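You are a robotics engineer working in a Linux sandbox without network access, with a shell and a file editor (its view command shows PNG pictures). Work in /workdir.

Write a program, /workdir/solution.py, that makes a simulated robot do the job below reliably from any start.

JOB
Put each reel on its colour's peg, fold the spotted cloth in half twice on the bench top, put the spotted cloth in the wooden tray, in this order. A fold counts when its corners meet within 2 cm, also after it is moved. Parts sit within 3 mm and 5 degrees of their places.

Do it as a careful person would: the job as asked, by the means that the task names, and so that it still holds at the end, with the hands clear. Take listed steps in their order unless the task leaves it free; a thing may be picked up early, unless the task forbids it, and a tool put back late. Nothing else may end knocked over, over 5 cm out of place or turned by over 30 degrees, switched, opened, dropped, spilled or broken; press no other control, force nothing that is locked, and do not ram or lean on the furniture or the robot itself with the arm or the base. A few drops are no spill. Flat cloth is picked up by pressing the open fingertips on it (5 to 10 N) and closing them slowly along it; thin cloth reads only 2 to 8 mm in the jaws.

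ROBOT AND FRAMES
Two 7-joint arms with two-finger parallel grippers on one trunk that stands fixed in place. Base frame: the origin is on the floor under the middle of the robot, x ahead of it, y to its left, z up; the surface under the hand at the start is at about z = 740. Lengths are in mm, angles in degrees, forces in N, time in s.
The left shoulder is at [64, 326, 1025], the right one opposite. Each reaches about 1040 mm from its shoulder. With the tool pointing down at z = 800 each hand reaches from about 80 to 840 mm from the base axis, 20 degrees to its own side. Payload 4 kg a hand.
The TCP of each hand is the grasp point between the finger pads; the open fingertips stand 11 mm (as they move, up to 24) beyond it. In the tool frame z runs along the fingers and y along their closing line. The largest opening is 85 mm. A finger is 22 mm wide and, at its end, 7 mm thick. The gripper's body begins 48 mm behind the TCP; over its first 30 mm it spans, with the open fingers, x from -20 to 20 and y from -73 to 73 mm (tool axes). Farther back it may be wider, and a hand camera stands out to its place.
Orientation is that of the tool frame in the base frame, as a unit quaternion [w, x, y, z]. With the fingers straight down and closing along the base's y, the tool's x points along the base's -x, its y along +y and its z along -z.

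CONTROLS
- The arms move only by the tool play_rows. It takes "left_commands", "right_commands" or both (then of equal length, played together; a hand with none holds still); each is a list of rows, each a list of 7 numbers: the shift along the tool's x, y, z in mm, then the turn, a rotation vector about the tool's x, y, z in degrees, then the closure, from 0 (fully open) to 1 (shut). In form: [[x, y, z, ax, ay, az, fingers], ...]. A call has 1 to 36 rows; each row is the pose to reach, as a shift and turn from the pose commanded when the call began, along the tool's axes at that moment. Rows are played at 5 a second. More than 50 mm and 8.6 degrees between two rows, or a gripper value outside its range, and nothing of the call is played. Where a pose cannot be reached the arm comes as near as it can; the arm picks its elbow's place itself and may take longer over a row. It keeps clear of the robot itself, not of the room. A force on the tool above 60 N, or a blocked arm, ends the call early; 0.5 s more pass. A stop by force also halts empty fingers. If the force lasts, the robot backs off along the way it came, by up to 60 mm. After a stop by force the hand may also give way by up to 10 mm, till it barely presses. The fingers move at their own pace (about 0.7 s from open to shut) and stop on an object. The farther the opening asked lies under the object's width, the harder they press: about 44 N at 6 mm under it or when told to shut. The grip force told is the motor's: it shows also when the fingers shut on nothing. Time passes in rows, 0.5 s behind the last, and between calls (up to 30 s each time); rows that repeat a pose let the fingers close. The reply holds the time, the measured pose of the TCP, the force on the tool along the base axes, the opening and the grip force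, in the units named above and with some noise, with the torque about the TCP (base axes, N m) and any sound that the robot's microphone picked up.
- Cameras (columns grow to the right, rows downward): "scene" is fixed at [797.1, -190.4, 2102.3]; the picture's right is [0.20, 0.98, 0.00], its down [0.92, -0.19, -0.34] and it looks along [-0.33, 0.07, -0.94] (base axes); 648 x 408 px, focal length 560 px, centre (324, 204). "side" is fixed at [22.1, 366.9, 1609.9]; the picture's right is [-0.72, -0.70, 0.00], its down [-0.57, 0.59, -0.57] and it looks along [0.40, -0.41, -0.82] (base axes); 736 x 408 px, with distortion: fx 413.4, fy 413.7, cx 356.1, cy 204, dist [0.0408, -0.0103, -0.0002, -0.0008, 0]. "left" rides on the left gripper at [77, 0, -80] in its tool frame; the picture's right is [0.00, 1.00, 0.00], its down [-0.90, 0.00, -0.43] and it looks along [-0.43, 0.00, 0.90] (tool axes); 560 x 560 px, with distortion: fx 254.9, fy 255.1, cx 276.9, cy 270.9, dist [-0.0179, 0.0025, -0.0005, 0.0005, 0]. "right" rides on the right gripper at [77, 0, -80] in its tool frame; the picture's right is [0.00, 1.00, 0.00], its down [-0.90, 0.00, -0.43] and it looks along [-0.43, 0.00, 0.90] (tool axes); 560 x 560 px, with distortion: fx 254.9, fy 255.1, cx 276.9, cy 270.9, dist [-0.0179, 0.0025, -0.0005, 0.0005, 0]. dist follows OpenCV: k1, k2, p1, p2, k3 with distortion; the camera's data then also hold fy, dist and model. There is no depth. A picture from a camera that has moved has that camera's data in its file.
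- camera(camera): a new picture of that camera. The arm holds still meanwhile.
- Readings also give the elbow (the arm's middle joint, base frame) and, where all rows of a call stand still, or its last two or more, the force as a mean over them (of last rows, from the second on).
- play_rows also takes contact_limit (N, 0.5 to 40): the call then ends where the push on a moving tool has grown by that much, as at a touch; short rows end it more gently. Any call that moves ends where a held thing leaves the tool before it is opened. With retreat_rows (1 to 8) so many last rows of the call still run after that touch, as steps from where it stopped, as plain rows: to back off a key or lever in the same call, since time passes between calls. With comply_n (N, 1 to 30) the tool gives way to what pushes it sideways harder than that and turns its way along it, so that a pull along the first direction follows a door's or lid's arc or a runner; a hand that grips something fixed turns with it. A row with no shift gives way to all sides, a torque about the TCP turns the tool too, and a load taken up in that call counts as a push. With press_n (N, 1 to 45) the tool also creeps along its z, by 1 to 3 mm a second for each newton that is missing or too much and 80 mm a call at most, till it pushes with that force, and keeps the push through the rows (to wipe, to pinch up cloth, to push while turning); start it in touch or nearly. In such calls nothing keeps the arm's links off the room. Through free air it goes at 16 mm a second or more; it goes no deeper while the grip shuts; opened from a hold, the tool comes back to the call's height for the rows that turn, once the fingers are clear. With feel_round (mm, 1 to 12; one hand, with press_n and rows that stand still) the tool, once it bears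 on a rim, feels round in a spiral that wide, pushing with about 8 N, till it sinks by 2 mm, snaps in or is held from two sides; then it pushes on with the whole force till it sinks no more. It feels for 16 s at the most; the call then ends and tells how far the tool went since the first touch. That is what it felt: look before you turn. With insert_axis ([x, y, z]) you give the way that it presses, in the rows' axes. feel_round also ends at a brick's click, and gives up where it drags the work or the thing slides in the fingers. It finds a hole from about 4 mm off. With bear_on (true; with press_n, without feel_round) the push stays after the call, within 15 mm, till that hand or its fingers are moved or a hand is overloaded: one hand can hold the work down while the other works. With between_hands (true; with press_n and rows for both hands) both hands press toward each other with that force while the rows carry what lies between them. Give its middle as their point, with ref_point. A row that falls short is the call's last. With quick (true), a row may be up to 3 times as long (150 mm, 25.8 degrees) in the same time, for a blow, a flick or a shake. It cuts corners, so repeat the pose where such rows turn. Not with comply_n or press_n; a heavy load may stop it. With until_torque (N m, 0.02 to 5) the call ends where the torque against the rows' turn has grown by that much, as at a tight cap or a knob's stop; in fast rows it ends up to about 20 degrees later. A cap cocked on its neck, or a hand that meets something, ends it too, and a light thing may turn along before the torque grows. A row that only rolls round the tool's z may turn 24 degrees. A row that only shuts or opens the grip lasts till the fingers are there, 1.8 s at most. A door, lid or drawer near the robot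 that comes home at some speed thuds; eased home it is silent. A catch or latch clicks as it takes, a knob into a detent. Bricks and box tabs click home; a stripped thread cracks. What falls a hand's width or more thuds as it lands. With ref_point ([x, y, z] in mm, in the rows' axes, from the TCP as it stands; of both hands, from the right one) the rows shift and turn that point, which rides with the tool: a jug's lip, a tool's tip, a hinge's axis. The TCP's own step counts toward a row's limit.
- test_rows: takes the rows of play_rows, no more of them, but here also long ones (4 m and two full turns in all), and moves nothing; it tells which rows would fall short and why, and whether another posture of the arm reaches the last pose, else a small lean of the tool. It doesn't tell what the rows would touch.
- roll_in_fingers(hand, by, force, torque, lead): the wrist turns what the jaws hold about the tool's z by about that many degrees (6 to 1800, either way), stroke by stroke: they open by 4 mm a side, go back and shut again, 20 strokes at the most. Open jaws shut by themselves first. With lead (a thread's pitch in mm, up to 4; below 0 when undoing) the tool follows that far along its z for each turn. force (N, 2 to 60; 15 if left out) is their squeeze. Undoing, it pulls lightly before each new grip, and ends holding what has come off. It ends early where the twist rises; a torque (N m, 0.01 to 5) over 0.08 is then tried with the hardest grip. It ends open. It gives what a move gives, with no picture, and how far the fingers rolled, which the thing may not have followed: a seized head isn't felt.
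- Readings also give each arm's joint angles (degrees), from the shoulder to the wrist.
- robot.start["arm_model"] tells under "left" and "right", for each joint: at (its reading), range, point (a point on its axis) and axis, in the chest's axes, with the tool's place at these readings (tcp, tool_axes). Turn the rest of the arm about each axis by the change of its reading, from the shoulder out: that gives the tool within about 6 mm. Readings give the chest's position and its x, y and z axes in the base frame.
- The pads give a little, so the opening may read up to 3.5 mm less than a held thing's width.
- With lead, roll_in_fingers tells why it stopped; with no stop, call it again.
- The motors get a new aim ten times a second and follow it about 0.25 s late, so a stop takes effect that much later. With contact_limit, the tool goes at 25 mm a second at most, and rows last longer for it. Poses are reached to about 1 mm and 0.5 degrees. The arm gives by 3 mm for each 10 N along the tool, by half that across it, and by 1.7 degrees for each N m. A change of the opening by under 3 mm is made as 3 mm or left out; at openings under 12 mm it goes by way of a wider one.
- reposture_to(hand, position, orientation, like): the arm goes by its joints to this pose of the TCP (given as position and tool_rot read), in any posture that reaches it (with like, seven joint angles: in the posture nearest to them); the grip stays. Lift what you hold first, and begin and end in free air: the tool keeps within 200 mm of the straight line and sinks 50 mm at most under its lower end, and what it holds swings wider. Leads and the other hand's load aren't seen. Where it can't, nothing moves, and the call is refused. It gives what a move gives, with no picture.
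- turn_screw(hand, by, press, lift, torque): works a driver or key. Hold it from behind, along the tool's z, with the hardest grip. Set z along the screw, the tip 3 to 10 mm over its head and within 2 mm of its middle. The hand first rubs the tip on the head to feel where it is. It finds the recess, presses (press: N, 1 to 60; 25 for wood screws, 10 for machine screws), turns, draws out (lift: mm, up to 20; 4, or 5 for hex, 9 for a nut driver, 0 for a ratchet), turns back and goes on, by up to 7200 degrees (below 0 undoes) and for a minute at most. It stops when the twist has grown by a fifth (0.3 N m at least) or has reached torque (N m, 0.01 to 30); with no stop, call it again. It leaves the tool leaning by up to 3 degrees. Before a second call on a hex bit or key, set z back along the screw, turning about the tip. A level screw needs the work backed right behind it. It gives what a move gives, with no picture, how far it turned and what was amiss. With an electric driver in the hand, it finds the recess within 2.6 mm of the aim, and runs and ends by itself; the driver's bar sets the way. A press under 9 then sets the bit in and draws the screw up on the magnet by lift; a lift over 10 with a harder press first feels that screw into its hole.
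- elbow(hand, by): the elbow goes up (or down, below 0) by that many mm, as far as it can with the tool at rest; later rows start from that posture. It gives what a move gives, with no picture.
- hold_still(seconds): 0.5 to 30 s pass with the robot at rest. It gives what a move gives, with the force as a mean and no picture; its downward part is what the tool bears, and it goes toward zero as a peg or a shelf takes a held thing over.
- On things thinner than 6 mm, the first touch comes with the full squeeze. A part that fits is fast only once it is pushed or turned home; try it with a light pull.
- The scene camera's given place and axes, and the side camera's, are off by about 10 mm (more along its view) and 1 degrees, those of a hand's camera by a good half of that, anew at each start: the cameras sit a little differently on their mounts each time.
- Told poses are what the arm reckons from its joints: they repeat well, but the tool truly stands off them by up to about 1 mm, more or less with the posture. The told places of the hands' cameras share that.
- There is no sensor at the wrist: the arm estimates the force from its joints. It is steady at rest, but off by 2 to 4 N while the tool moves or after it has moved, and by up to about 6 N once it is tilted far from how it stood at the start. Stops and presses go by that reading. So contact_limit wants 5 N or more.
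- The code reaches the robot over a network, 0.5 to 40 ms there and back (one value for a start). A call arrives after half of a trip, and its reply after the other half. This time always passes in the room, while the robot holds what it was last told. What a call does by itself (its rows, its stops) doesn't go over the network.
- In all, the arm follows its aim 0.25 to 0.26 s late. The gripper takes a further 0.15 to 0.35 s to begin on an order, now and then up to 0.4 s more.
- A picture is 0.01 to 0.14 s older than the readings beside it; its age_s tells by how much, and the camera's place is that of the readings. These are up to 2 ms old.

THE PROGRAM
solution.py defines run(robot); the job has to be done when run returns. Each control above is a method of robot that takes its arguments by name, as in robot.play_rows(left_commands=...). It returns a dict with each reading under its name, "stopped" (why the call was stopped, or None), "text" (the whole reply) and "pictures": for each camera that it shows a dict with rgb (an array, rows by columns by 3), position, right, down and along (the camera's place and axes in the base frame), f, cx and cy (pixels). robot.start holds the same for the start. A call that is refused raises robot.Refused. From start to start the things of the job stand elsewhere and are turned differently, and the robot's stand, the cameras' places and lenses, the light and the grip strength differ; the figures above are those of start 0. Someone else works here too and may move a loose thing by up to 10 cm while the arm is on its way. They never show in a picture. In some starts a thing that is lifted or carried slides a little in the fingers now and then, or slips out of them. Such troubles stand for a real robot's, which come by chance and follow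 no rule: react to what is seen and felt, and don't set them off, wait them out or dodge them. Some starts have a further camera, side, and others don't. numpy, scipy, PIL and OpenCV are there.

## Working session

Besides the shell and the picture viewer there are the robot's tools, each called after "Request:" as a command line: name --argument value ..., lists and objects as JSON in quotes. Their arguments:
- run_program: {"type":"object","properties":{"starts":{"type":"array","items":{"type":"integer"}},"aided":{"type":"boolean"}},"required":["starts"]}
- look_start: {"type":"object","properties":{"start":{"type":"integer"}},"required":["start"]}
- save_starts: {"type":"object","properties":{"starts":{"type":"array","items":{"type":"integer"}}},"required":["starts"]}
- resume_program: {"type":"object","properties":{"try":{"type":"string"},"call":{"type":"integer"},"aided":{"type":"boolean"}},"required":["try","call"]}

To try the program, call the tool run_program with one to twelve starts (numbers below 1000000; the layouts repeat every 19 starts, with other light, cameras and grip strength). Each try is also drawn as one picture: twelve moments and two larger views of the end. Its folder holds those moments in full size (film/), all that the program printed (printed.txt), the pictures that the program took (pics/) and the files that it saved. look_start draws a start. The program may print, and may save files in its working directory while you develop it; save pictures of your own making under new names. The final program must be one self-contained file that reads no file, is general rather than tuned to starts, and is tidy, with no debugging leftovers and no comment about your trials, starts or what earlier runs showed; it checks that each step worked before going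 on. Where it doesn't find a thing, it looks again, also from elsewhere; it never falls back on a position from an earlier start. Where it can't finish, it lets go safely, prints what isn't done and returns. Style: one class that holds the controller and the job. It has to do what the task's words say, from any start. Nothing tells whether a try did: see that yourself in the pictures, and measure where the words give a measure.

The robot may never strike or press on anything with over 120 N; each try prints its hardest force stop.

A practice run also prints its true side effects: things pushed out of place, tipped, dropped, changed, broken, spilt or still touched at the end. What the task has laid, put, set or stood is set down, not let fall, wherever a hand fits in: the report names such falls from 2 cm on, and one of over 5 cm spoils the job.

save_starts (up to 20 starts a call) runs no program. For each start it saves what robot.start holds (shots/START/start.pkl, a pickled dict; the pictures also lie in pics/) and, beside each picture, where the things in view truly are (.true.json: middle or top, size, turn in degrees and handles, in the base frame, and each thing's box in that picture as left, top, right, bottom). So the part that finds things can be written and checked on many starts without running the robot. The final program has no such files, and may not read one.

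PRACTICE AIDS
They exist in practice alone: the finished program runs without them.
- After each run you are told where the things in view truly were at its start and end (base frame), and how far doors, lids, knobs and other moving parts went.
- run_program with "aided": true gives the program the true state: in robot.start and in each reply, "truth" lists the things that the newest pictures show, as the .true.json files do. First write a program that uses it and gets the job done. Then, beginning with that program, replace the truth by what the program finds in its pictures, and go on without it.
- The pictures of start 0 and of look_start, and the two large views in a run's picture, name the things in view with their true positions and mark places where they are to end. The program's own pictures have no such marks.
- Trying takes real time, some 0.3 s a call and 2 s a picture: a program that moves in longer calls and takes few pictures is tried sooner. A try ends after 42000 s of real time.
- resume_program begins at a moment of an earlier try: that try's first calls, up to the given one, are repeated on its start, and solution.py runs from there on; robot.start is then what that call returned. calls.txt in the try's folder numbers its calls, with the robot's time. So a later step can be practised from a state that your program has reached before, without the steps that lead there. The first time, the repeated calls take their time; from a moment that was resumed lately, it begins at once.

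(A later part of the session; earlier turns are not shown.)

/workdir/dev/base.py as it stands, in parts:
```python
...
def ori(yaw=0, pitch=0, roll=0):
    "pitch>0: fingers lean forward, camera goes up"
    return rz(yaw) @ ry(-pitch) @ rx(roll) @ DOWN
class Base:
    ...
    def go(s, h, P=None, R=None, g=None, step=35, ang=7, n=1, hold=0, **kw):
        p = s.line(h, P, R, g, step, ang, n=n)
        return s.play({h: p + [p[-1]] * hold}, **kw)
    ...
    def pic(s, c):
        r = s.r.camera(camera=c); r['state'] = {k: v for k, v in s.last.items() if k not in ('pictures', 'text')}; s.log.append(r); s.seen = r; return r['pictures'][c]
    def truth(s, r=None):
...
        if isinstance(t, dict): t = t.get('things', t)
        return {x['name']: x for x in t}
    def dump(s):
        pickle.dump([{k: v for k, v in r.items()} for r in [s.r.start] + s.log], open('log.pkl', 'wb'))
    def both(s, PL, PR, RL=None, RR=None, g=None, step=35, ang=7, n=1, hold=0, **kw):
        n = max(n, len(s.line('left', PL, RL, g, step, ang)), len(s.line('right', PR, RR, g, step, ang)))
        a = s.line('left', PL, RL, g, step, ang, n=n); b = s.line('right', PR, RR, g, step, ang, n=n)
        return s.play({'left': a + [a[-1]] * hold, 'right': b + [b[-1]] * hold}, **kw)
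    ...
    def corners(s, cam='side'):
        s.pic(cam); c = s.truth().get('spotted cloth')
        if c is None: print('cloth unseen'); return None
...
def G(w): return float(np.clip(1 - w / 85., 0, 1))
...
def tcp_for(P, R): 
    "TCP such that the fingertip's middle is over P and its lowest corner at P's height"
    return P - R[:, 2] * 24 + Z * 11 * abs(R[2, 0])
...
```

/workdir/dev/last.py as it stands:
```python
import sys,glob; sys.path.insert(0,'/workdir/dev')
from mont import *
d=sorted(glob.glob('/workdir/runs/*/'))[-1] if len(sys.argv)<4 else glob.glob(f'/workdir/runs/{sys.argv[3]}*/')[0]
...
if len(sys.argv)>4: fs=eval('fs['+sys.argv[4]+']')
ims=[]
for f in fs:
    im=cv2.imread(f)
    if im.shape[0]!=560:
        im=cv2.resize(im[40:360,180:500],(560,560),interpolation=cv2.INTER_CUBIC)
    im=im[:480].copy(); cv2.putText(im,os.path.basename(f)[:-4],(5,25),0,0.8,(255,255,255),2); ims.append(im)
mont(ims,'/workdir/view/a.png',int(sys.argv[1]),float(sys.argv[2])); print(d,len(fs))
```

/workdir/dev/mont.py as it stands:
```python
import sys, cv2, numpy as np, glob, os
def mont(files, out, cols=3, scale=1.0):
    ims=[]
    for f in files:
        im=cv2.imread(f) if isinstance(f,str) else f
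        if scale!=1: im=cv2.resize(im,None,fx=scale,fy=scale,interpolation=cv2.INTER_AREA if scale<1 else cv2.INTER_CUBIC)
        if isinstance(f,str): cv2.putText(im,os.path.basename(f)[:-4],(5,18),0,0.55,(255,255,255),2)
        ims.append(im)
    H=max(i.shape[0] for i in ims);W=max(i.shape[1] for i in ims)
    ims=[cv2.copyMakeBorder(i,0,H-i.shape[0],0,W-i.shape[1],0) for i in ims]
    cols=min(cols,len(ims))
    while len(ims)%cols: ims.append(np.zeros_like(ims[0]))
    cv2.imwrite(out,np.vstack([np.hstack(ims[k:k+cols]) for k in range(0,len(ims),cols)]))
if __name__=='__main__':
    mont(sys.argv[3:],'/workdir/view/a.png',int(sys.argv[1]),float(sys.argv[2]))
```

View /workdir/view/a.png

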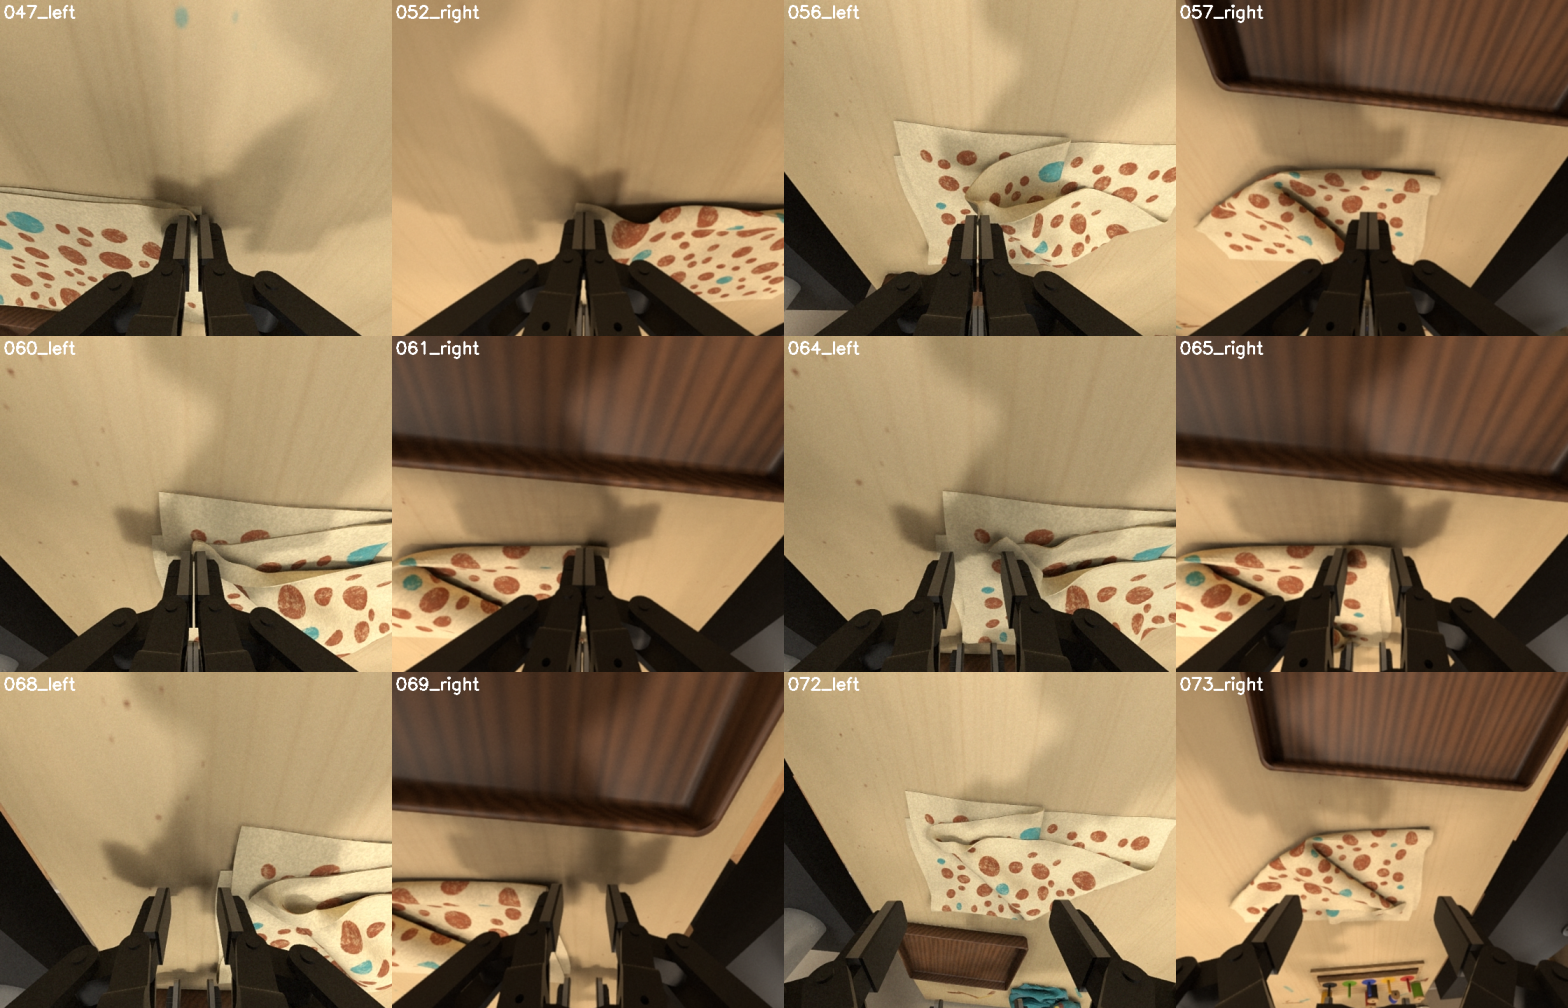

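```bash
cd /workdir; cat > dev/e7.py <<'E'
def run(robot):
    s = Base(robot); X = np.array([1., 0, 0]); Y = np.array([0, 1., 0])
    C0 = s.corners('scene')
    s.go('right', [620, -420, 900])
    R = ori(270, 0)
    def rep(tag):
        nonlocal C0
        s.pic('scene'); C = np.array(s.truth()['spotted cloth']['own_corners']); print(tag, (C - C0).astype(int).tolist(), s.last['left_width'], s.last['left_force'], s.last['clock']); C0 = C
    for f in (4, 10):
        T = np.array([500, C0[:, 1].mean() - 15, 767.])
        s.go('left', T + Z * 15, R, g=G(30), hold=1); s.go('left', T - Z * 8, step=4, contact_limit=5); s.go('left', n=2, press_n=f)
        s.go('left', s.cmd['left'][0] + Y * 20, step=5, press_n=f); rep(f'drag {f}')
        s.go('left', s.cmd['left'][0] + Z * 20)
    for f, W in ((7, 30), (14, 30)):
        T = np.array([C0[:, 0].mean(), C0[:, 1].mean() - 15, 767.])
        s.go('left', T + Z * 15, R, g=G(W), hold=1); s.go('left', T - Z * 8, step=4, contact_limit=5); s.go('left', n=2, press_n=f); rep('down')
        s.go('left', g=1, n=3, hold=1, press_n=f); rep(f'pinch {f}'); s.pic('left')
        s.go('left', g=G(W), n=3, hold=1, press_n=f); rep('open')
        s.go('left', s.cmd['left'][0] + Z * 20); rep('up')
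    s.dump()
E
cat dev/base.py dev/kin.py dev/e7.py > solution.py
```

```text
(no output)
```

Request:
resume_program --try "runs/011_start0" --call 27 --aided true

```text
start 0: the program ran to its end; ended at 122 s after 36 calls; force stops 0; side effects: none; picture: runs/013_start0/film.png
truly, at the start (base frame, mm): red waxed thread reel middle [431.0, 271.0, 769.0], turned -25.0 degrees; yellow waxed thread reel middle [553.0, 245.0, 769.0], turned -90.0 degrees; blue waxed thread reel middle [354.0, 322.0, 754.0], turned 174.0 degrees; green waxed thread reel middle [299.0, 238.0, 769.0], turned -101.0 degrees; black waxed thread reel middle [426.0, 216.0, 769.0], turned -104.0 degrees; spotted cloth middle [501.0, -94.0, 741.0], its own corners [[370.0, 112.0, 741.0], [327.0, -248.0, 741.0], [624.0, -292.0, 741.0], [667.0, 68.0, 742.0]], 100% lying open; bench top top [635.0, -155.0, 740.0], turned -90.0 degrees; sewing tray top [391.0, -423.0, 745.0], turned -95.0 degrees; reel board middle [435.0, 200.0, 747.0], turned -90.0 degrees; reel stand middle [435.0, 160.0, 771.0], turned -90.0 degrees; wooden tray middle [391.0, -423.0, 752.0], turned -95.0 degrees
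truly, at the end (base frame, mm): red waxed thread reel middle [431.0, 271.0, 769.0], turned -25.0 degrees; yellow waxed thread reel middle [553.0, 245.0, 769.0], turned -90.0 degrees; blue waxed thread reel middle [354.0, 322.0, 754.0], turned 174.0 degrees; green waxed thread reel middle [299.0, 238.0, 769.0], turned -101.0 degrees; black waxed thread reel middle [426.0, 216.0, 769.0], turned -104.0 degrees; spotted cloth middle [502.0, -131.0, 743.0], its own corners [[367.0, -25.0, 741.0], [353.0, -50.0, 741.0], [649.0, -49.0, 741.0], [630.0, -40.0, 744.0]], 52% lying open; bench top top [635.0, -155.0, 740.0], turned -90.0 degrees; sewing tray top [391.0, -423.0, 745.0], turned -95.0 degrees; reel stand middle [435.0, 160.0, 771.0], turned -90.0 degrees; teal t-shirt middle [629.0, -646.0, 772.0], its own corners (two of the hem, then the upper outer ends) [[541.0, -654.0, 742.0], [614.0, -641.0, 741.0], [674.0, -744.0, 741.0], [570.0, -570.0, 741.0]], the middle of its top edge [716.0, -669.0, 742.0], 21% lying open; reel board middle [435.0, 200.0, 747.0], turned -90.0 degrees; wooden tray middle [391.0, -423.0, 752.0], turned -95.0 degrees
corners [[342, -84, 743], [350, -90, 741], [650, -87, 741], [643, -87, 744]] top 753.0 open 0.53 [ 10. 308. 300. 301. 293.   8.]
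STOP stopped in row 6 (left hand): the force on the tool changed by as much
drag 4 [[0, 15, 0], [-1, 15, 0], [-1, 16, 0], [-1, 16, 0]] 28.8 [1.6, -1.8, 3.2] 93.6
STOP stopped in row 6 (left hand): the force on the tool changed by as much
drag 10 [[0, 18, 0], [1, 17, 0], [1, 17, 0], [1, 18, 0]] 28.8 [1.6, -3.4, 9.2] 99.3
SHORT left 7 0 []
STOP stopped in row 6 (left hand): the force on the tool changed by as much
down [[0, 2, 0], [-1, 2, 0], [-1, 4, 0], [-1, 4, 0]] 28.8 [-0.4, 1.3, 5.7] 103.6
pinch 7 [[28, 25, -2], [7, 7, 0], [-5, 4, 0], [-8, 4, 0]] 6.8 [0.2, 1.3, 8.0] 106.4
open [[-4, -1, 0], [-4, -2, 0], [1, -1, 0], [1, 0, 0]] 29.6 [0.2, 1.4, 7.6] 108.1
up [[0, 0, 0], [0, 0, 0], [1, 0, 0], [1, 0, 0]] 29.6 [0.2, 0.2, -0.9] 108.8
STOP stopped in row 5 (left hand): the force on the tool changed by as much
down [[0, 0, 0], [0, 0, 0], [0, 0, 0], [0, 0, 0]] 30.0 [-1.3, 3.7, 11.5] 112.2
pinch 14 [[4, 1, 0], [4, 3, 0], [-1, 0, 0], [-11, 7, 0]] 1.6 [-0.8, 1.5, 13.7] 118.9
open [[-3, -1, 0], [-2, -2, 0], [4, -2, 0], [4, -2, 0]] 30.0 [0.0, 1.4, 12.6] 121.1
SHORT left 9 0 []
up [[0, 0, 0], [-1, 0, 0], [0, 0, 0], [1, 0, 0]] 28.8 [-1.2, 1.1, -2.1] 121.8
```

```bash
cd /workdir; python3 dev/last.py 2 1
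```

```text
/workdir/runs/013_start0/ 2
```

View /workdir/view/a.png

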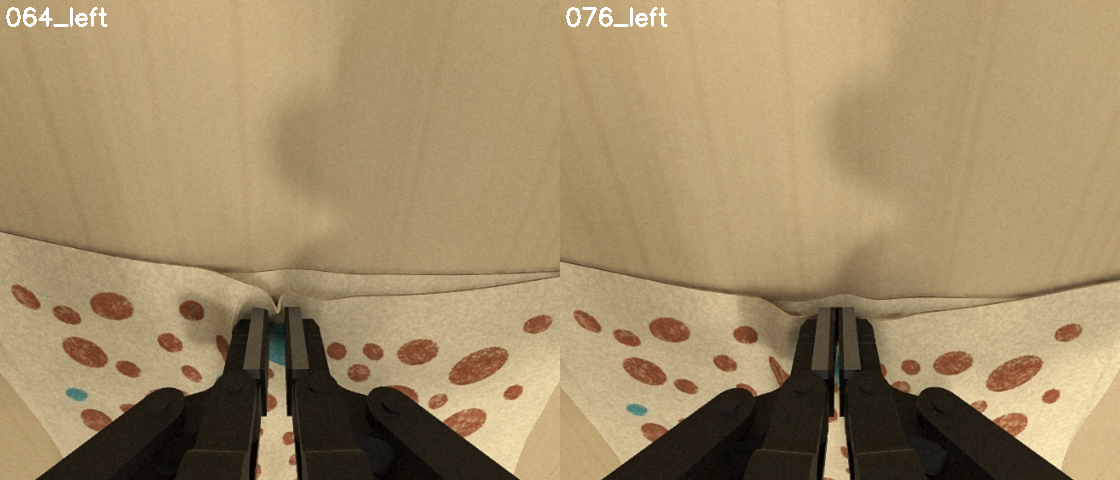

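```bash
cd /workdir; cat > dev/e8.py <<'E'
def ext(w): return np.interp(w, [0, 10, 20, 30, 40, 50, 60, 70, 85], [24, 23.9, 23.6, 23.0, 22.1, 20.7, 18.9, 16.4, 11])
def run(robot):
    s = Base(robot); X = np.array([1., 0, 0]); Y = np.array([0, 1., 0])
    C0 = s.corners('scene')
    def rep(tag):
        s.pic('scene'); C = np.array(s.truth()['spotted cloth']['own_corners']); L = s.last; print(tag, (C - C0).astype(int).tolist(), 'gather top/bot', (C - C0)[0, 0] - (C - C0)[3, 0], (C - C0)[1, 0] - (C - C0)[2, 0], L['left_width'], L['right_width'], L['left_force'][2], L['right_force'][2], L['left_position'][2], L['right_position'][2], L['clock'], L['stopped']); return C
    RL, RR = ori(270, PITCH), ori(-270, PITCH)
    x = C0[:, 0].mean()
    A = np.array([x, C0[:, 1].mean() - 20, 740]); B = np.array([x, -262 + 18, 740])
    TL, TR = tcp_for(A, RL) - Z * (24 - ext(W)), tcp_for(B, RR) - Z * (24 - ext(W))
    s.both(TL + Z * 22, TR + Z * 22, RL, RR, g=G(W), hold=1)
    s.both(TL + Z * 5, TR + Z * 5, step=6)
    s.both(None, None, n=6, press_n=F); rep('down')
    for w in np.linspace(W, 0, 5)[1:]:
        s.both(None, None, g=G(w), n=N, press_n=F); rep(f'w {w}')
    s.pic('left'); s.pic('right')
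    s.both(TL + Z * 160, TR + Z * 160, g=1, step=15, hold=3); s.corners('scene'); s.pic('left'); s.pic('right')
    s.dump()
E
(cat dev/base.py dev/kin.py dev/e8.py; echo "W,F,N,PITCH=60,10,3,10") > solution.py
```

```text
(no output)
```

Request:
resume_program --try "runs/011_start0" --call 27 --aided true

```text
start 0: the program ran to its end; ended at 112 s after 19 calls; force stops 0; side effects: cover cloth is still touched; picture: runs/014_start0/film.png
truly, at the start (base frame, mm): red waxed thread reel middle [431.0, 271.0, 769.0], turned -25.0 degrees; yellow waxed thread reel middle [553.0, 245.0, 769.0], turned -90.0 degrees; blue waxed thread reel middle [354.0, 322.0, 754.0], turned 174.0 degrees; green waxed thread reel middle [299.0, 238.0, 769.0], turned -101.0 degrees; black waxed thread reel middle [426.0, 216.0, 769.0], turned -104.0 degrees; spotted cloth middle [501.0, -94.0, 741.0], its own corners [[370.0, 112.0, 741.0], [327.0, -248.0, 741.0], [624.0, -292.0, 741.0], [667.0, 68.0, 742.0]], 100% lying open; bench top top [635.0, -155.0, 740.0], turned -90.0 degrees; sewing tray top [391.0, -423.0, 745.0], turned -95.0 degrees; reel board middle [435.0, 200.0, 747.0], turned -90.0 degrees; reel stand middle [435.0, 160.0, 771.0], turned -90.0 degrees; wooden tray middle [391.0, -423.0, 752.0], turned -95.0 degrees
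truly, at the end (base frame, mm): red waxed thread reel middle [431.0, 271.0, 769.0], turned -25.0 degrees; yellow waxed thread reel middle [553.0, 245.0, 769.0], turned -90.0 degrees; blue waxed thread reel middle [354.0, 322.0, 754.0], turned 174.0 degrees; green waxed thread reel middle [299.0, 238.0, 769.0], turned -101.0 degrees; black waxed thread reel middle [426.0, 216.0, 769.0], turned -104.0 degrees; spotted cloth middle [498.0, -192.0, 821.0], its own corners [[489.0, -93.0, 753.0], [445.0, -168.0, 741.0], [543.0, -161.0, 741.0], [519.0, -91.0, 771.0]], 12% lying open; bench top top [635.0, -155.0, 740.0], turned -90.0 degrees; sewing tray top [391.0, -423.0, 745.0], turned -95.0 degrees; wooden tray middle [391.0, -423.0, 752.0], turned -95.0 degrees; reel stand middle [435.0, 160.0, 771.0], turned -90.0 degrees; reel board middle [435.0, 200.0, 747.0], turned -90.0 degrees; teal t-shirt middle [629.0, -646.0, 772.0], its own corners (two of the hem, then the upper outer ends) [[541.0, -654.0, 742.0], [614.0, -641.0, 741.0], [674.0, -744.0, 741.0], [570.0, -570.0, 741.0]], the middle of its top edge [716.0, -669.0, 742.0], 21% lying open
corners [[342, -84, 743], [350, -90, 741], [650, -87, 741], [643, -87, 744]] top 753.0 open 0.53 [ 10. 308. 300. 301. 293.   8.]
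down [[1, -3, 0], [1, -3, 0], [1, -2, 0], [0, -1, 0]] gather top/bot 1.0 0.0 60.8 62.0 10.1 9.0 761.9 761.5 91.5 None
w 45.0 [[10, -2, 0], [10, -3, 0], [-9, 0, 0], [-10, 0, 0]] gather top/bot 20.0 19.0 42.8 43.2 11.6 11.7 765.1 764.8 93.5 None
w 30.0 [[17, 0, 0], [17, -1, 0], [-15, -2, 0], [-16, -2, 0]] gather top/bot 33.0 32.0 29.6 29.1 10.2 12.1 766.8 766.6 95.2 None
w 15.0 [[27, -2, 0], [21, -5, 0], [-19, -4, 0], [-30, 0, 0]] gather top/bot 57.0 40.0 13.6 14.0 10.5 8.8 767.4 767.1 97.8 None
w 0.0 [[30, -3, -1], [21, -7, 0], [-18, -7, 0], [-30, -2, 0]] gather top/bot 60.0 39.0 10.0 4.0 10.4 11.3 767.5 767.0 108.9 None
SHORT left 8 0 []
corners [[490, -93, 753], [445, -168, 741], [543, -161, 741], [520, -91, 771]] top 908.0 open 0.12 [ 88.  87.  98.  35. 112.  80.]
```

```bash
cd /workdir; python3 dev/last.py 4 0.7
```

```text
/workdir/runs/014_start0/ 4
```

View /workdir/view/a.png

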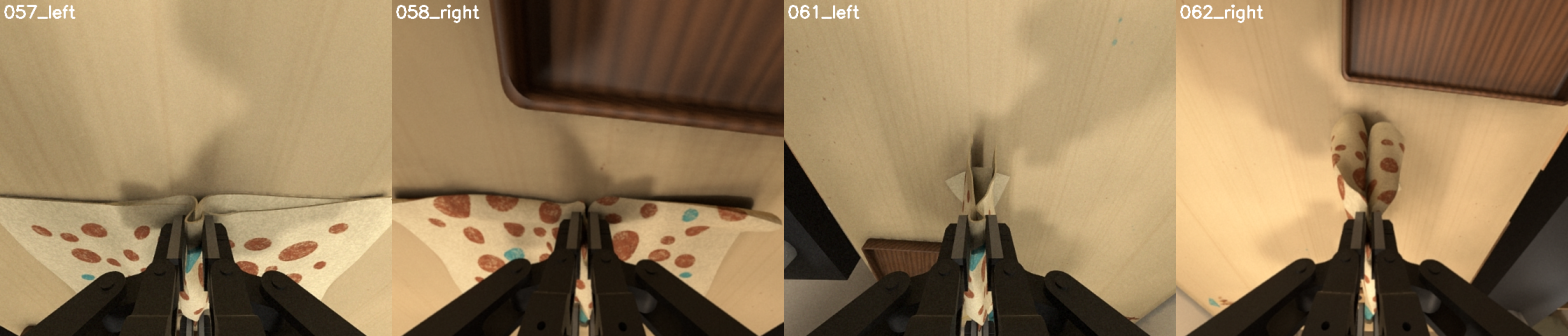

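```bash
cd /workdir; ls; ls dev runs; cat dev/base.py dev/kin.py
```

```text
dev
pics
runs
shots
solution.py
start0
view
dev:
base.py
e1.py
e2.py
e3.py
e4.py
e5.py
e6.py
e7.py
e8.py
kin.py
last.py
mont.py
ov.py
ov2.py
reach.py

runs:
002_start10
004_start0
005_start0
006_start0
007_start0
008_start0
009_start0
010_start0
011_start0
012_start0
013_start0
014_start0
import time, pickle
import numpy as np, cv2
from scipy.spatial.transform import Rotation as Rot
np.set_printoptions(precision=1, suppress=True, linewidth=160)
DOWN = np.diag([-1.0, 1.0, -1.0])
def rz(a): return Rot.from_euler('z', a, degrees=True).as_matrix()
def ry(a): return Rot.from_euler('y', a, degrees=True).as_matrix()
def rx(a): return Rot.from_euler('x', a, degrees=True).as_matrix()
def ori(yaw=0, pitch=0, roll=0):
    "pitch>0: fingers lean forward, camera goes up"
    return rz(yaw) @ ry(-pitch) @ rx(roll) @ DOWN
class Base:
    def __init__(s, robot):
        s.r = robot; s.last = robot.start; s.cmd = {}; s.grip = {'left': 0., 'right': 0.}; s.log = []; s.seen = robot.start; m = robot.start if 'arm_model' in robot.start else MODEL; s.kin = {h: Kin(m, h) for h in s.grip}
        for h in s.grip: s.cmd[h] = s.pose(h); s.grip[h] = 1. if s.last[h + '_width'] < 12 else G(s.last[h + '_width'])
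    def pose(s, h):
        q = s.last[h + '_tool_rot']
        return np.array(s.last[h + '_position'], float), Rot.from_quat([q[1], q[2], q[3], q[0]]).as_matrix()
    def play(s, paths, **kw):
        n = max(len(p) for p in paths.values())
        paths = {h: p + [p[-1]] * (n - len(p)) for h, p in paths.items()}
        for k in range(0, n, 36):
            a = {}
            for h, p in paths.items():
                p0, R0 = s.cmd[h]
                a[h + '_commands'] = [[*map(float, R0.T @ (P - p0)), *map(float, Rot.from_matrix(R0.T @ R).as_rotvec(degrees=True)), float(g)] for P, R, g in p[k:k + 36]]
            s.last = s.r.play_rows(**a, **kw)
            for h, p in paths.items():
                P, R, g = p[k:k + 36][-1]; s.cmd[h] = (P, R); s.grip[h] = g
                pm, Rm = s.pose(h); dp = np.linalg.norm(pm - P); dr = np.degrees(Rot.from_matrix(Rm @ R.T).magnitude())
                if s.last['stopped']: s.cmd[h] = (pm, Rm if dr > 1 else R)
                elif 'press_n' in kw: s.cmd[h] = (P + R[:, 2] * ((pm - P) @ R[:, 2]), R)
                elif dp > 7 or dr > 2: print('SHORT', h, round(dp), round(dr), [l[:150] for l in s.last['text'].split('\n') if 'row' in l]); s.cmd[h] = (pm, Rm)
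            if s.last['stopped']:
                print('STOP', s.last['stopped'][:70]); break
        return s.last
    def line(s, h, P=None, R=None, g=None, step=35, ang=7, frm=None, n=1):
        p0, R0, g0 = frm if frm is not None else (*s.cmd[h], s.grip[h])
        P = p0 if P is None else np.array(P, float); R = R0 if R is None else R; g = g0 if g is None else g
        rv = Rot.from_matrix(R0.T @ R).as_rotvec()
        n = int(max(n, np.ceil(np.linalg.norm(P - p0) / step), np.ceil(np.degrees(np.linalg.norm(rv)) / ang)))
        return [(p0 + (P - p0) * t, R0 @ Rot.from_rotvec(rv * t).as_matrix(), g0 + (g - g0) * t) for t in np.arange(1, n + 1) / n]
    def go(s, h, P=None, R=None, g=None, step=35, ang=7, n=1, hold=0, **kw):
        p = s.line(h, P, R, g, step, ang, n=n)
        return s.play({h: p + [p[-1]] * hold}, **kw)
    def say(s, tag, *hs):
        for h in hs:
            p, R = s.pose(h); L = s.last
            print(tag, h, 't', L['clock'], 'p', p, 'err', p - s.cmd[h][0], Rot.from_matrix(R @ s.cmd[h][1].T).as_rotvec(degrees=True), 'F', L[h + '_force'], 'w', L[h + '_width'], 'gf', L[h + '_grip_force'])
    def pic(s, c):
        r = s.r.camera(camera=c); r['state'] = {k: v for k, v in s.last.items() if k not in ('pictures', 'text')}; s.log.append(r); s.seen = r; return r['pictures'][c]
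    def truth(s, r=None):
        t = (r or s.seen).get('truth') or []
        if isinstance(t, dict): t = t.get('things', t)
        return {x['name']: x for x in t}
    def dump(s):
        pickle.dump([{k: v for k, v in r.items()} for r in [s.r.start] + s.log], open('log.pkl', 'wb'))
    def both(s, PL, PR, RL=None, RR=None, g=None, step=35, ang=7, n=1, hold=0, **kw):
        n = max(n, len(s.line('left', PL, RL, g, step, ang)), len(s.line('right', PR, RR, g, step, ang)))
        a = s.line('left', PL, RL, g, step, ang, n=n); b = s.line('right', PR, RR, g, step, ang, n=n)
        return s.play({'left': a + [a[-1]] * hold, 'right': b + [b[-1]] * hold}, **kw)
    def jump(s, h, P, R, like=(-10, 25, -35, 85, 15, 75, 0)):
        like = np.array(like, float); best = None
        for q7 in (-120, 0, 120):
            q, ok = s.kin[h].ik(np.array(P, float), R, np.r_[like[:6], q7], like)
            if ok and (best is None or np.abs(q - like)[:6].sum() < np.abs(best - like)[:6].sum()): best = q
        x, y, z, w = Rot.from_matrix(R).as_quat()
        s.last = s.r.reposture_to(hand=h, position=[float(v) for v in P], orientation=[float(w), float(x), float(y), float(z)], like=[float(v) for v in best])
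        s.cmd[h] = (np.array(P, float), R)
        print('jump', h, best, s.last[h + '_joint angles'], s.last['stopped'])
    def corners(s, cam='side'):
        s.pic(cam); c = s.truth().get('spotted cloth')
        if c is None: print('cloth unseen'); return None
        C = np.array(c['own_corners']); print('corners', C.astype(int).tolist(), 'top', c['top_z'], 'open', c['lies_open'], gaps(C)); return C
def G(w): return float(np.clip(1 - w / 85., 0, 1))
def unit(v): return np.array(v, float) / np.linalg.norm(v)
Z = np.array([0, 0, 1.])
def ang(v): return np.degrees(np.arctan2(v[1], v[0]))
def flat(v): return np.array([v[0], v[1], 0.])
def gaps(C): return np.round([np.linalg.norm(C[i] - C[j]) for i in range(4) for j in range(i)])
MODEL = {'arm_model': {'left': {'at': [11.33, 35.35, -27.47, 71.43, 15.88, 76.91, 141.96], 'range': [[-175.0, 175.0], [-126.0, 126.0], [-175.0, 175.0], [2.0, 145.0], [-175.0, 175.0], [-117.0, 117.0], [-175.0, 175.0]], 'point': [[60.0, 330.0, -128.4], [61.1, 335.3, 0.0], [181.6, 317.6, 171.6], [297.5, 288.6, 344.9], [454.0, 158.5, 299.3], [535.2, 94.8, 275.3], [535.0, 94.7, 107.9]], 'axis': [[0.0, 0.0, -1.0], [0.1965, 0.9805, 0.0], [0.5672, -0.1137, 0.8157], [0.5433, 0.796, -0.2669], [0.7673, -0.5998, -0.2268], [0.6158, 0.7879, -0.0005], [-0.0005, -0.0002, -1.0]], 'slides': [False, False, False, False, False, False, False], 'tcp': [534.9, 94.6, -34.2], 'tool_axes': [[-1.0, -0.0005, 0.0005], [-0.0005, 1.0, -0.0002], [-0.0005, -0.0002, -1.0]]}, 'right': {'at': [-36.38, 32.74, -73.06, 89.6, 31.59, 81.22, 141.02], 'range': [[-175.0, 175.0], [-126.0, 126.0], [-175.0, 175.0], [2.0, 145.0], [-175.0, 175.0], [-117.0, 117.0], [-175.0, 175.0]], 'point': [[60.0, -330.0, -128.4], [56.8, -334.3, 0.0], [144.6, -406.9, 177.0], [233.2, -469.9, 357.2], [390.2, -335.6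, 328.9], [471.4, -269.5, 312.8], [471.5, -269.4, 145.4]], 'axis': [[0.0, 0.0, 1.0], [0.5931, 0.8051, 0.0], [-0.4354, 0.3208, -0.8411], [-0.475, 0.7119, 0.5173], [-0.7677, -0.6225, 0.1517], [-0.6299, 0.7767, -0.0006], [-0.0011, -0.0002, 1.0]], 'slides': [False, False, False, False, False, False, False], 'tcp': [471.6, -269.3, 3.3], 'tool_axes': [[-1.0, -0.0011, -0.0011], [-0.0011, 1.0, 0.0002], [0.0011, 0.0002, -1.0]]}}, 'chest axes': [[1.0, 0.0004, 0.0], [-0.0004, 1.0, 0.0], [0.0, 0.0, 1.0]], 'chest position': [0.0, 0.1, 1025.0]}

def dense(pts, step):
    pts = np.array(pts, float); d = np.r_[0, np.cumsum(np.linalg.norm(np.diff(pts, axis=0), axis=1))]
    t = np.linspace(0, d[-1], int(np.ceil(d[-1] / step)) + 1)[1:]
    return np.array([np.interp(t, d, c) for c in pts.T]).T
def tipz(pitch): return 24 * np.cos(np.radians(pitch)) + 11 * abs(np.sin(np.radians(pitch)))
def tcp_for(P, R): 
    "TCP such that the fingertip's middle is over P and its lowest corner at P's height"
    return P - R[:, 2] * 24 + Z * 11 * abs(R[2, 0])
def pinch(s, h, T, f=7):
    s.go(h, T - Z * 8, step=3, contact_limit=5)
    s.go(h, n=2, press_n=f); s.say('press', h)
    s.go(h, g=1, n=5, hold=2, press_n=f)
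    if s.last['stopped']: s.go(h, g=1, hold=2)
    s.say('shut', h); s.pic(h)
class Kin:
    def __init__(s, start, h):
        m = start['arm_model'][h]; C = np.array(start['chest axes']).T; o = np.array(start['chest position'])
        s.q0 = np.array(m['at']); s.lim = np.array(m['range'])
        s.pt = np.array(m['point']) @ C.T + o; s.ax = np.array(m['axis']) @ C.T
        s.ax /= np.linalg.norm(s.ax, axis=1)[:, None]
        s.tcp = C @ np.array(m['tcp']) + o; s.R = Rot.from_matrix(C @ np.array(m['tool_axes']).T).as_matrix()
    def fk(s, q):
        Rs = Rot.from_rotvec(s.ax * np.radians(q - s.q0)[:, None]).as_matrix()
        R = np.eye(3); t = np.zeros(3); pts = []; axs = []
        for Ri, p, a in zip(Rs, s.pt, s.ax):
            pts.append(R @ p + t); axs.append(R @ a)
            t = t + R @ (p - Ri @ p); R = R @ Ri
        return R @ s.tcp + t, R @ s.R, np.array(pts), np.array(axs)
    def ik(s, P, R, q, like=None, it=40):
        q = np.array(q, float); lo, hi = s.lim[:, 0] + 3, s.lim[:, 1] - 3
        for k in range(it):
            p, Q, pts, axs = s.fk(q)
            e = np.r_[(P - p) / 300, Rot.from_matrix(R @ Q.T).as_rotvec()]
            J = np.vstack([np.cross(axs, p - pts).T / 300, axs.T])
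            Ji = J.T @ np.linalg.inv(J @ J.T + 1e-3 * np.eye(6))
            d = Ji @ e
            if like is not None and k < it - 8: d += 0.4 * (np.eye(7) - Ji @ J) @ np.radians((like - q) * [1, 1, 1, 1, 1, 1, 0.2])
            elif np.linalg.norm(e) < 1e-3: break
            q = np.clip(q + np.degrees(d) / max(1, np.abs(d).max() / 0.5), lo, hi)
        return q, np.linalg.norm(e) < 4e-3
```

```bash
cd /workdir; for f in dev/e4.py dev/e5.py dev/e8.py dev/last.py; do echo "=== $f"; cat $f; done; cat runs/014_start0/printed.txt | tail -40
```

```text
=== dev/e4.py
def run(robot):
    s = Base(robot)
    PL, PR = s.cmd['left'][0], s.cmd['right'][0]
    c = flat(PL + PR) / 2 + Z * 740; d = np.linalg.norm(flat(PL - PR)) / 2; X = np.array([1., 0, 0]); Y = np.array([0, 1., 0])
    def path(pts, **k): s.play({'left': [(c + Y * y - X * d + Z * z, ori(0), 1) for y, z in pts], 'right': [(c + Y * y + X * d + Z * z, ori(0), 1) for y, z in pts]}, **k)
    def to(y, z, **k): s.both(c + Y * y - X * d + Z * z, c + Y * y + X * d + Z * z, ori(0), ori(0), **k)
    for step, z0, z1 in ((15, 198, 178), (25, 198, 174)):
        for sg in (-1, 1):
            to(sg * 160, 205, step=35, hold=3)
            ys = np.arange(step, 320.1, step); ys[-1] = 320
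            path([(sg * (160 - y), np.interp(y, [0, 15, 160, 200, 320], [205, z0, z1, z1 - 20, 30])) for y in ys]); print(step, sg, end=' '); s.corners('scene')
    to(-160, 30)
    s.both(None, None, g=G(16), n=3, hold=2)
    to(-175, 60, step=12); to(-120, 130, g=0); s.pic('left'); s.pic('right'); s.corners('scene')
    s.dump()
=== dev/e5.py
def run(robot):
    s = Base(robot); X = np.array([1., 0, 0]); Y = np.array([0, 1., 0])
    PL, PR = s.cmd['left'][0], s.cmd['right'][0]
    s.both(None, None, g=G(16), n=2, hold=2)
    s.both(PL - Y * 15 + Z * 40, PR - Y * 15 + Z * 40, step=12)
    s.both(PL + Y * 100 + Z * 130, PR + Y * 60 + Z * 130, g=0); s.pic('left'); s.pic('right'); C = s.corners('scene')
    x = C[:, 0].mean()
    RL, RR = ori(270, 18), ori(-270, 18)
    A = np.array([x, C[:, 1].mean() - 18, 740]); B = np.array([x, PL[1] - 16 + 16, 740])
    TL, TR = tcp_for(A, RL), tcp_for(B, RR)
    s.go('right', [560, -400, 950]); s.jump('left', TL + Z * 150 + Y * 80, RL); s.jump('right', TR + Z * 150 - Y * 80, RR)
    s.both(TL + Z * 20, TR + Z * 20, g=G(40), hold=2); s.say('above', 'left', 'right'); s.pic('left'); s.pic('right')
    pinch(s, 'left', TL); pinch(s, 'right', TR)
    s.both(TL + Z * 155, TR + Z * 155, step=15, hold=3); s.corners('scene'); s.pic('left'); s.pic('right'); s.pic('side')
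    s.both(TL + Z * 155 + X * 120 + Y * 60, TR + Z * 155 + X * 120 + Y * 60, step=25, hold=3)
    p = dense([(120, 155), (110, 146), (-50, 122), (-90, 100), (-180, 8)], 18)
    s.play({'left': [(TL + X * a + Z * b + Y * 60, RL, 1) for a, b in p], 'right': [(TR + X * a + Z * b + Y * 60, RR, 1) for a, b in p]}); s.corners('scene'); s.pic('left'); s.pic('right')
    PL, PR = s.cmd['left'][0], s.cmd['right'][0]
    s.both(None, None, g=G(20), n=2, hold=2)
    s.both(PL - X * 15 + Z * 40, PR - X * 15 + Z * 40, step=12)
    s.both(PL + X * 100 + Z * 130 + Y * 60, PR + X * 60 + Z * 130, g=0); s.pic('left'); s.pic('right'); C = s.corners('scene')
    s.go('right', [560, -400, 950])
    s.jump('left', np.array([500, 100, 900.]), ori(0)); s.jump('right', np.array([500, -150, 930.]), ori(90, 55)); s.pic('right')
    s.dump()
=== dev/e8.py
def ext(w): return np.interp(w, [0, 10, 20, 30, 40, 50, 60, 70, 85], [24, 23.9, 23.6, 23.0, 22.1, 20.7, 18.9, 16.4, 11])
def run(robot):
    s = Base(robot); X = np.array([1., 0, 0]); Y = np.array([0, 1., 0])
    C0 = s.corners('scene')
    def rep(tag):
        s.pic('scene'); C = np.array(s.truth()['spotted cloth']['own_corners']); L = s.last; print(tag, (C - C0).astype(int).tolist(), 'gather top/bot', (C - C0)[0, 0] - (C - C0)[3, 0], (C - C0)[1, 0] - (C - C0)[2, 0], L['left_width'], L['right_width'], L['left_force'][2], L['right_force'][2], L['left_position'][2], L['right_position'][2], L['clock'], L['stopped']); return C
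    RL, RR = ori(270, PITCH), ori(-270, PITCH)
    x = C0[:, 0].mean()
    A = np.array([x, C0[:, 1].mean() - 20, 740]); B = np.array([x, -262 + 18, 740])
    TL, TR = tcp_for(A, RL) - Z * (24 - ext(W)), tcp_for(B, RR) - Z * (24 - ext(W))
    s.both(TL + Z * 22, TR + Z * 22, RL, RR, g=G(W), hold=1)
    s.both(TL + Z * 5, TR + Z * 5, step=6)
    s.both(None, None, n=6, press_n=F); rep('down')
    for w in np.linspace(W, 0, 5)[1:]:
        s.both(None, None, g=G(w), n=N, press_n=F); rep(f'w {w}')
    s.pic('left'); s.pic('right')
    s.both(TL + Z * 160, TR + Z * 160, g=1, step=15, hold=3); s.corners('scene'); s.pic('left'); s.pic('right')
    s.dump()
=== dev/last.py
import sys,glob; sys.path.insert(0,'/workdir/dev')
from mont import *
d=sorted(glob.glob('/workdir/runs/*/'))[-1] if len(sys.argv)<4 else glob.glob(f'/workdir/runs/{sys.argv[3]}*/')[0]
fs=[f for f in sorted(glob.glob(d+'pics/*.png')) if '/000_' not in f and 'scene' not in f]
if len(sys.argv)>4: fs=eval('fs['+sys.argv[4]+']')
ims=[]
for f in fs:
    im=cv2.imread(f)
    if im.shape[0]!=560:
        im=cv2.resize(im[40:360,180:500],(560,560),interpolation=cv2.INTER_CUBIC)
    im=im[:480].copy(); cv2.putText(im,os.path.basename(f)[:-4],(5,25),0,0.8,(255,255,255),2); ims.append(im)
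mont(ims,'/workdir/view/a.png',int(sys.argv[1]),float(sys.argv[2])); print(d,len(fs))
corners [[342, -84, 743], [350, -90, 741], [650, -87, 741], [643, -87, 744]] top 753.0 open 0.53 [ 10. 308. 300. 301. 293.   8.]
down [[1, -3, 0], [1, -3, 0], [1, -2, 0], [0, -1, 0]] gather top/bot 1.0 0.0 60.8 62.0 10.1 9.0 761.9 761.5 91.5 None
w 45.0 [[10, -2, 0], [10, -3, 0], [-9, 0, 0], [-10, 0, 0]] gather top/bot 20.0 19.0 42.8 43.2 11.6 11.7 765.1 764.8 93.5 None
w 30.0 [[17, 0, 0], [17, -1, 0], [-15, -2, 0], [-16, -2, 0]] gather top/bot 33.0 32.0 29.6 29.1 10.2 12.1 766.8 766.6 95.2 None
w 15.0 [[27, -2, 0], [21, -5, 0], [-19, -4, 0], [-30, 0, 0]] gather top/bot 57.0 40.0 13.6 14.0 10.5 8.8 767.4 767.1 97.8 None
w 0.0 [[30, -3, -1], [21, -7, 0], [-18, -7, 0], [-30, -2, 0]] gather top/bot 60.0 39.0 10.0 4.0 10.4 11.3 767.5 767.0 108.9 None
SHORT left 8 0 []
corners [[490, -93, 753], [445, -168, 741], [543, -161, 741], [520, -91, 771]] top 908.0 open 0.12 [ 88.  87.  98.  35. 112.  80.]
```

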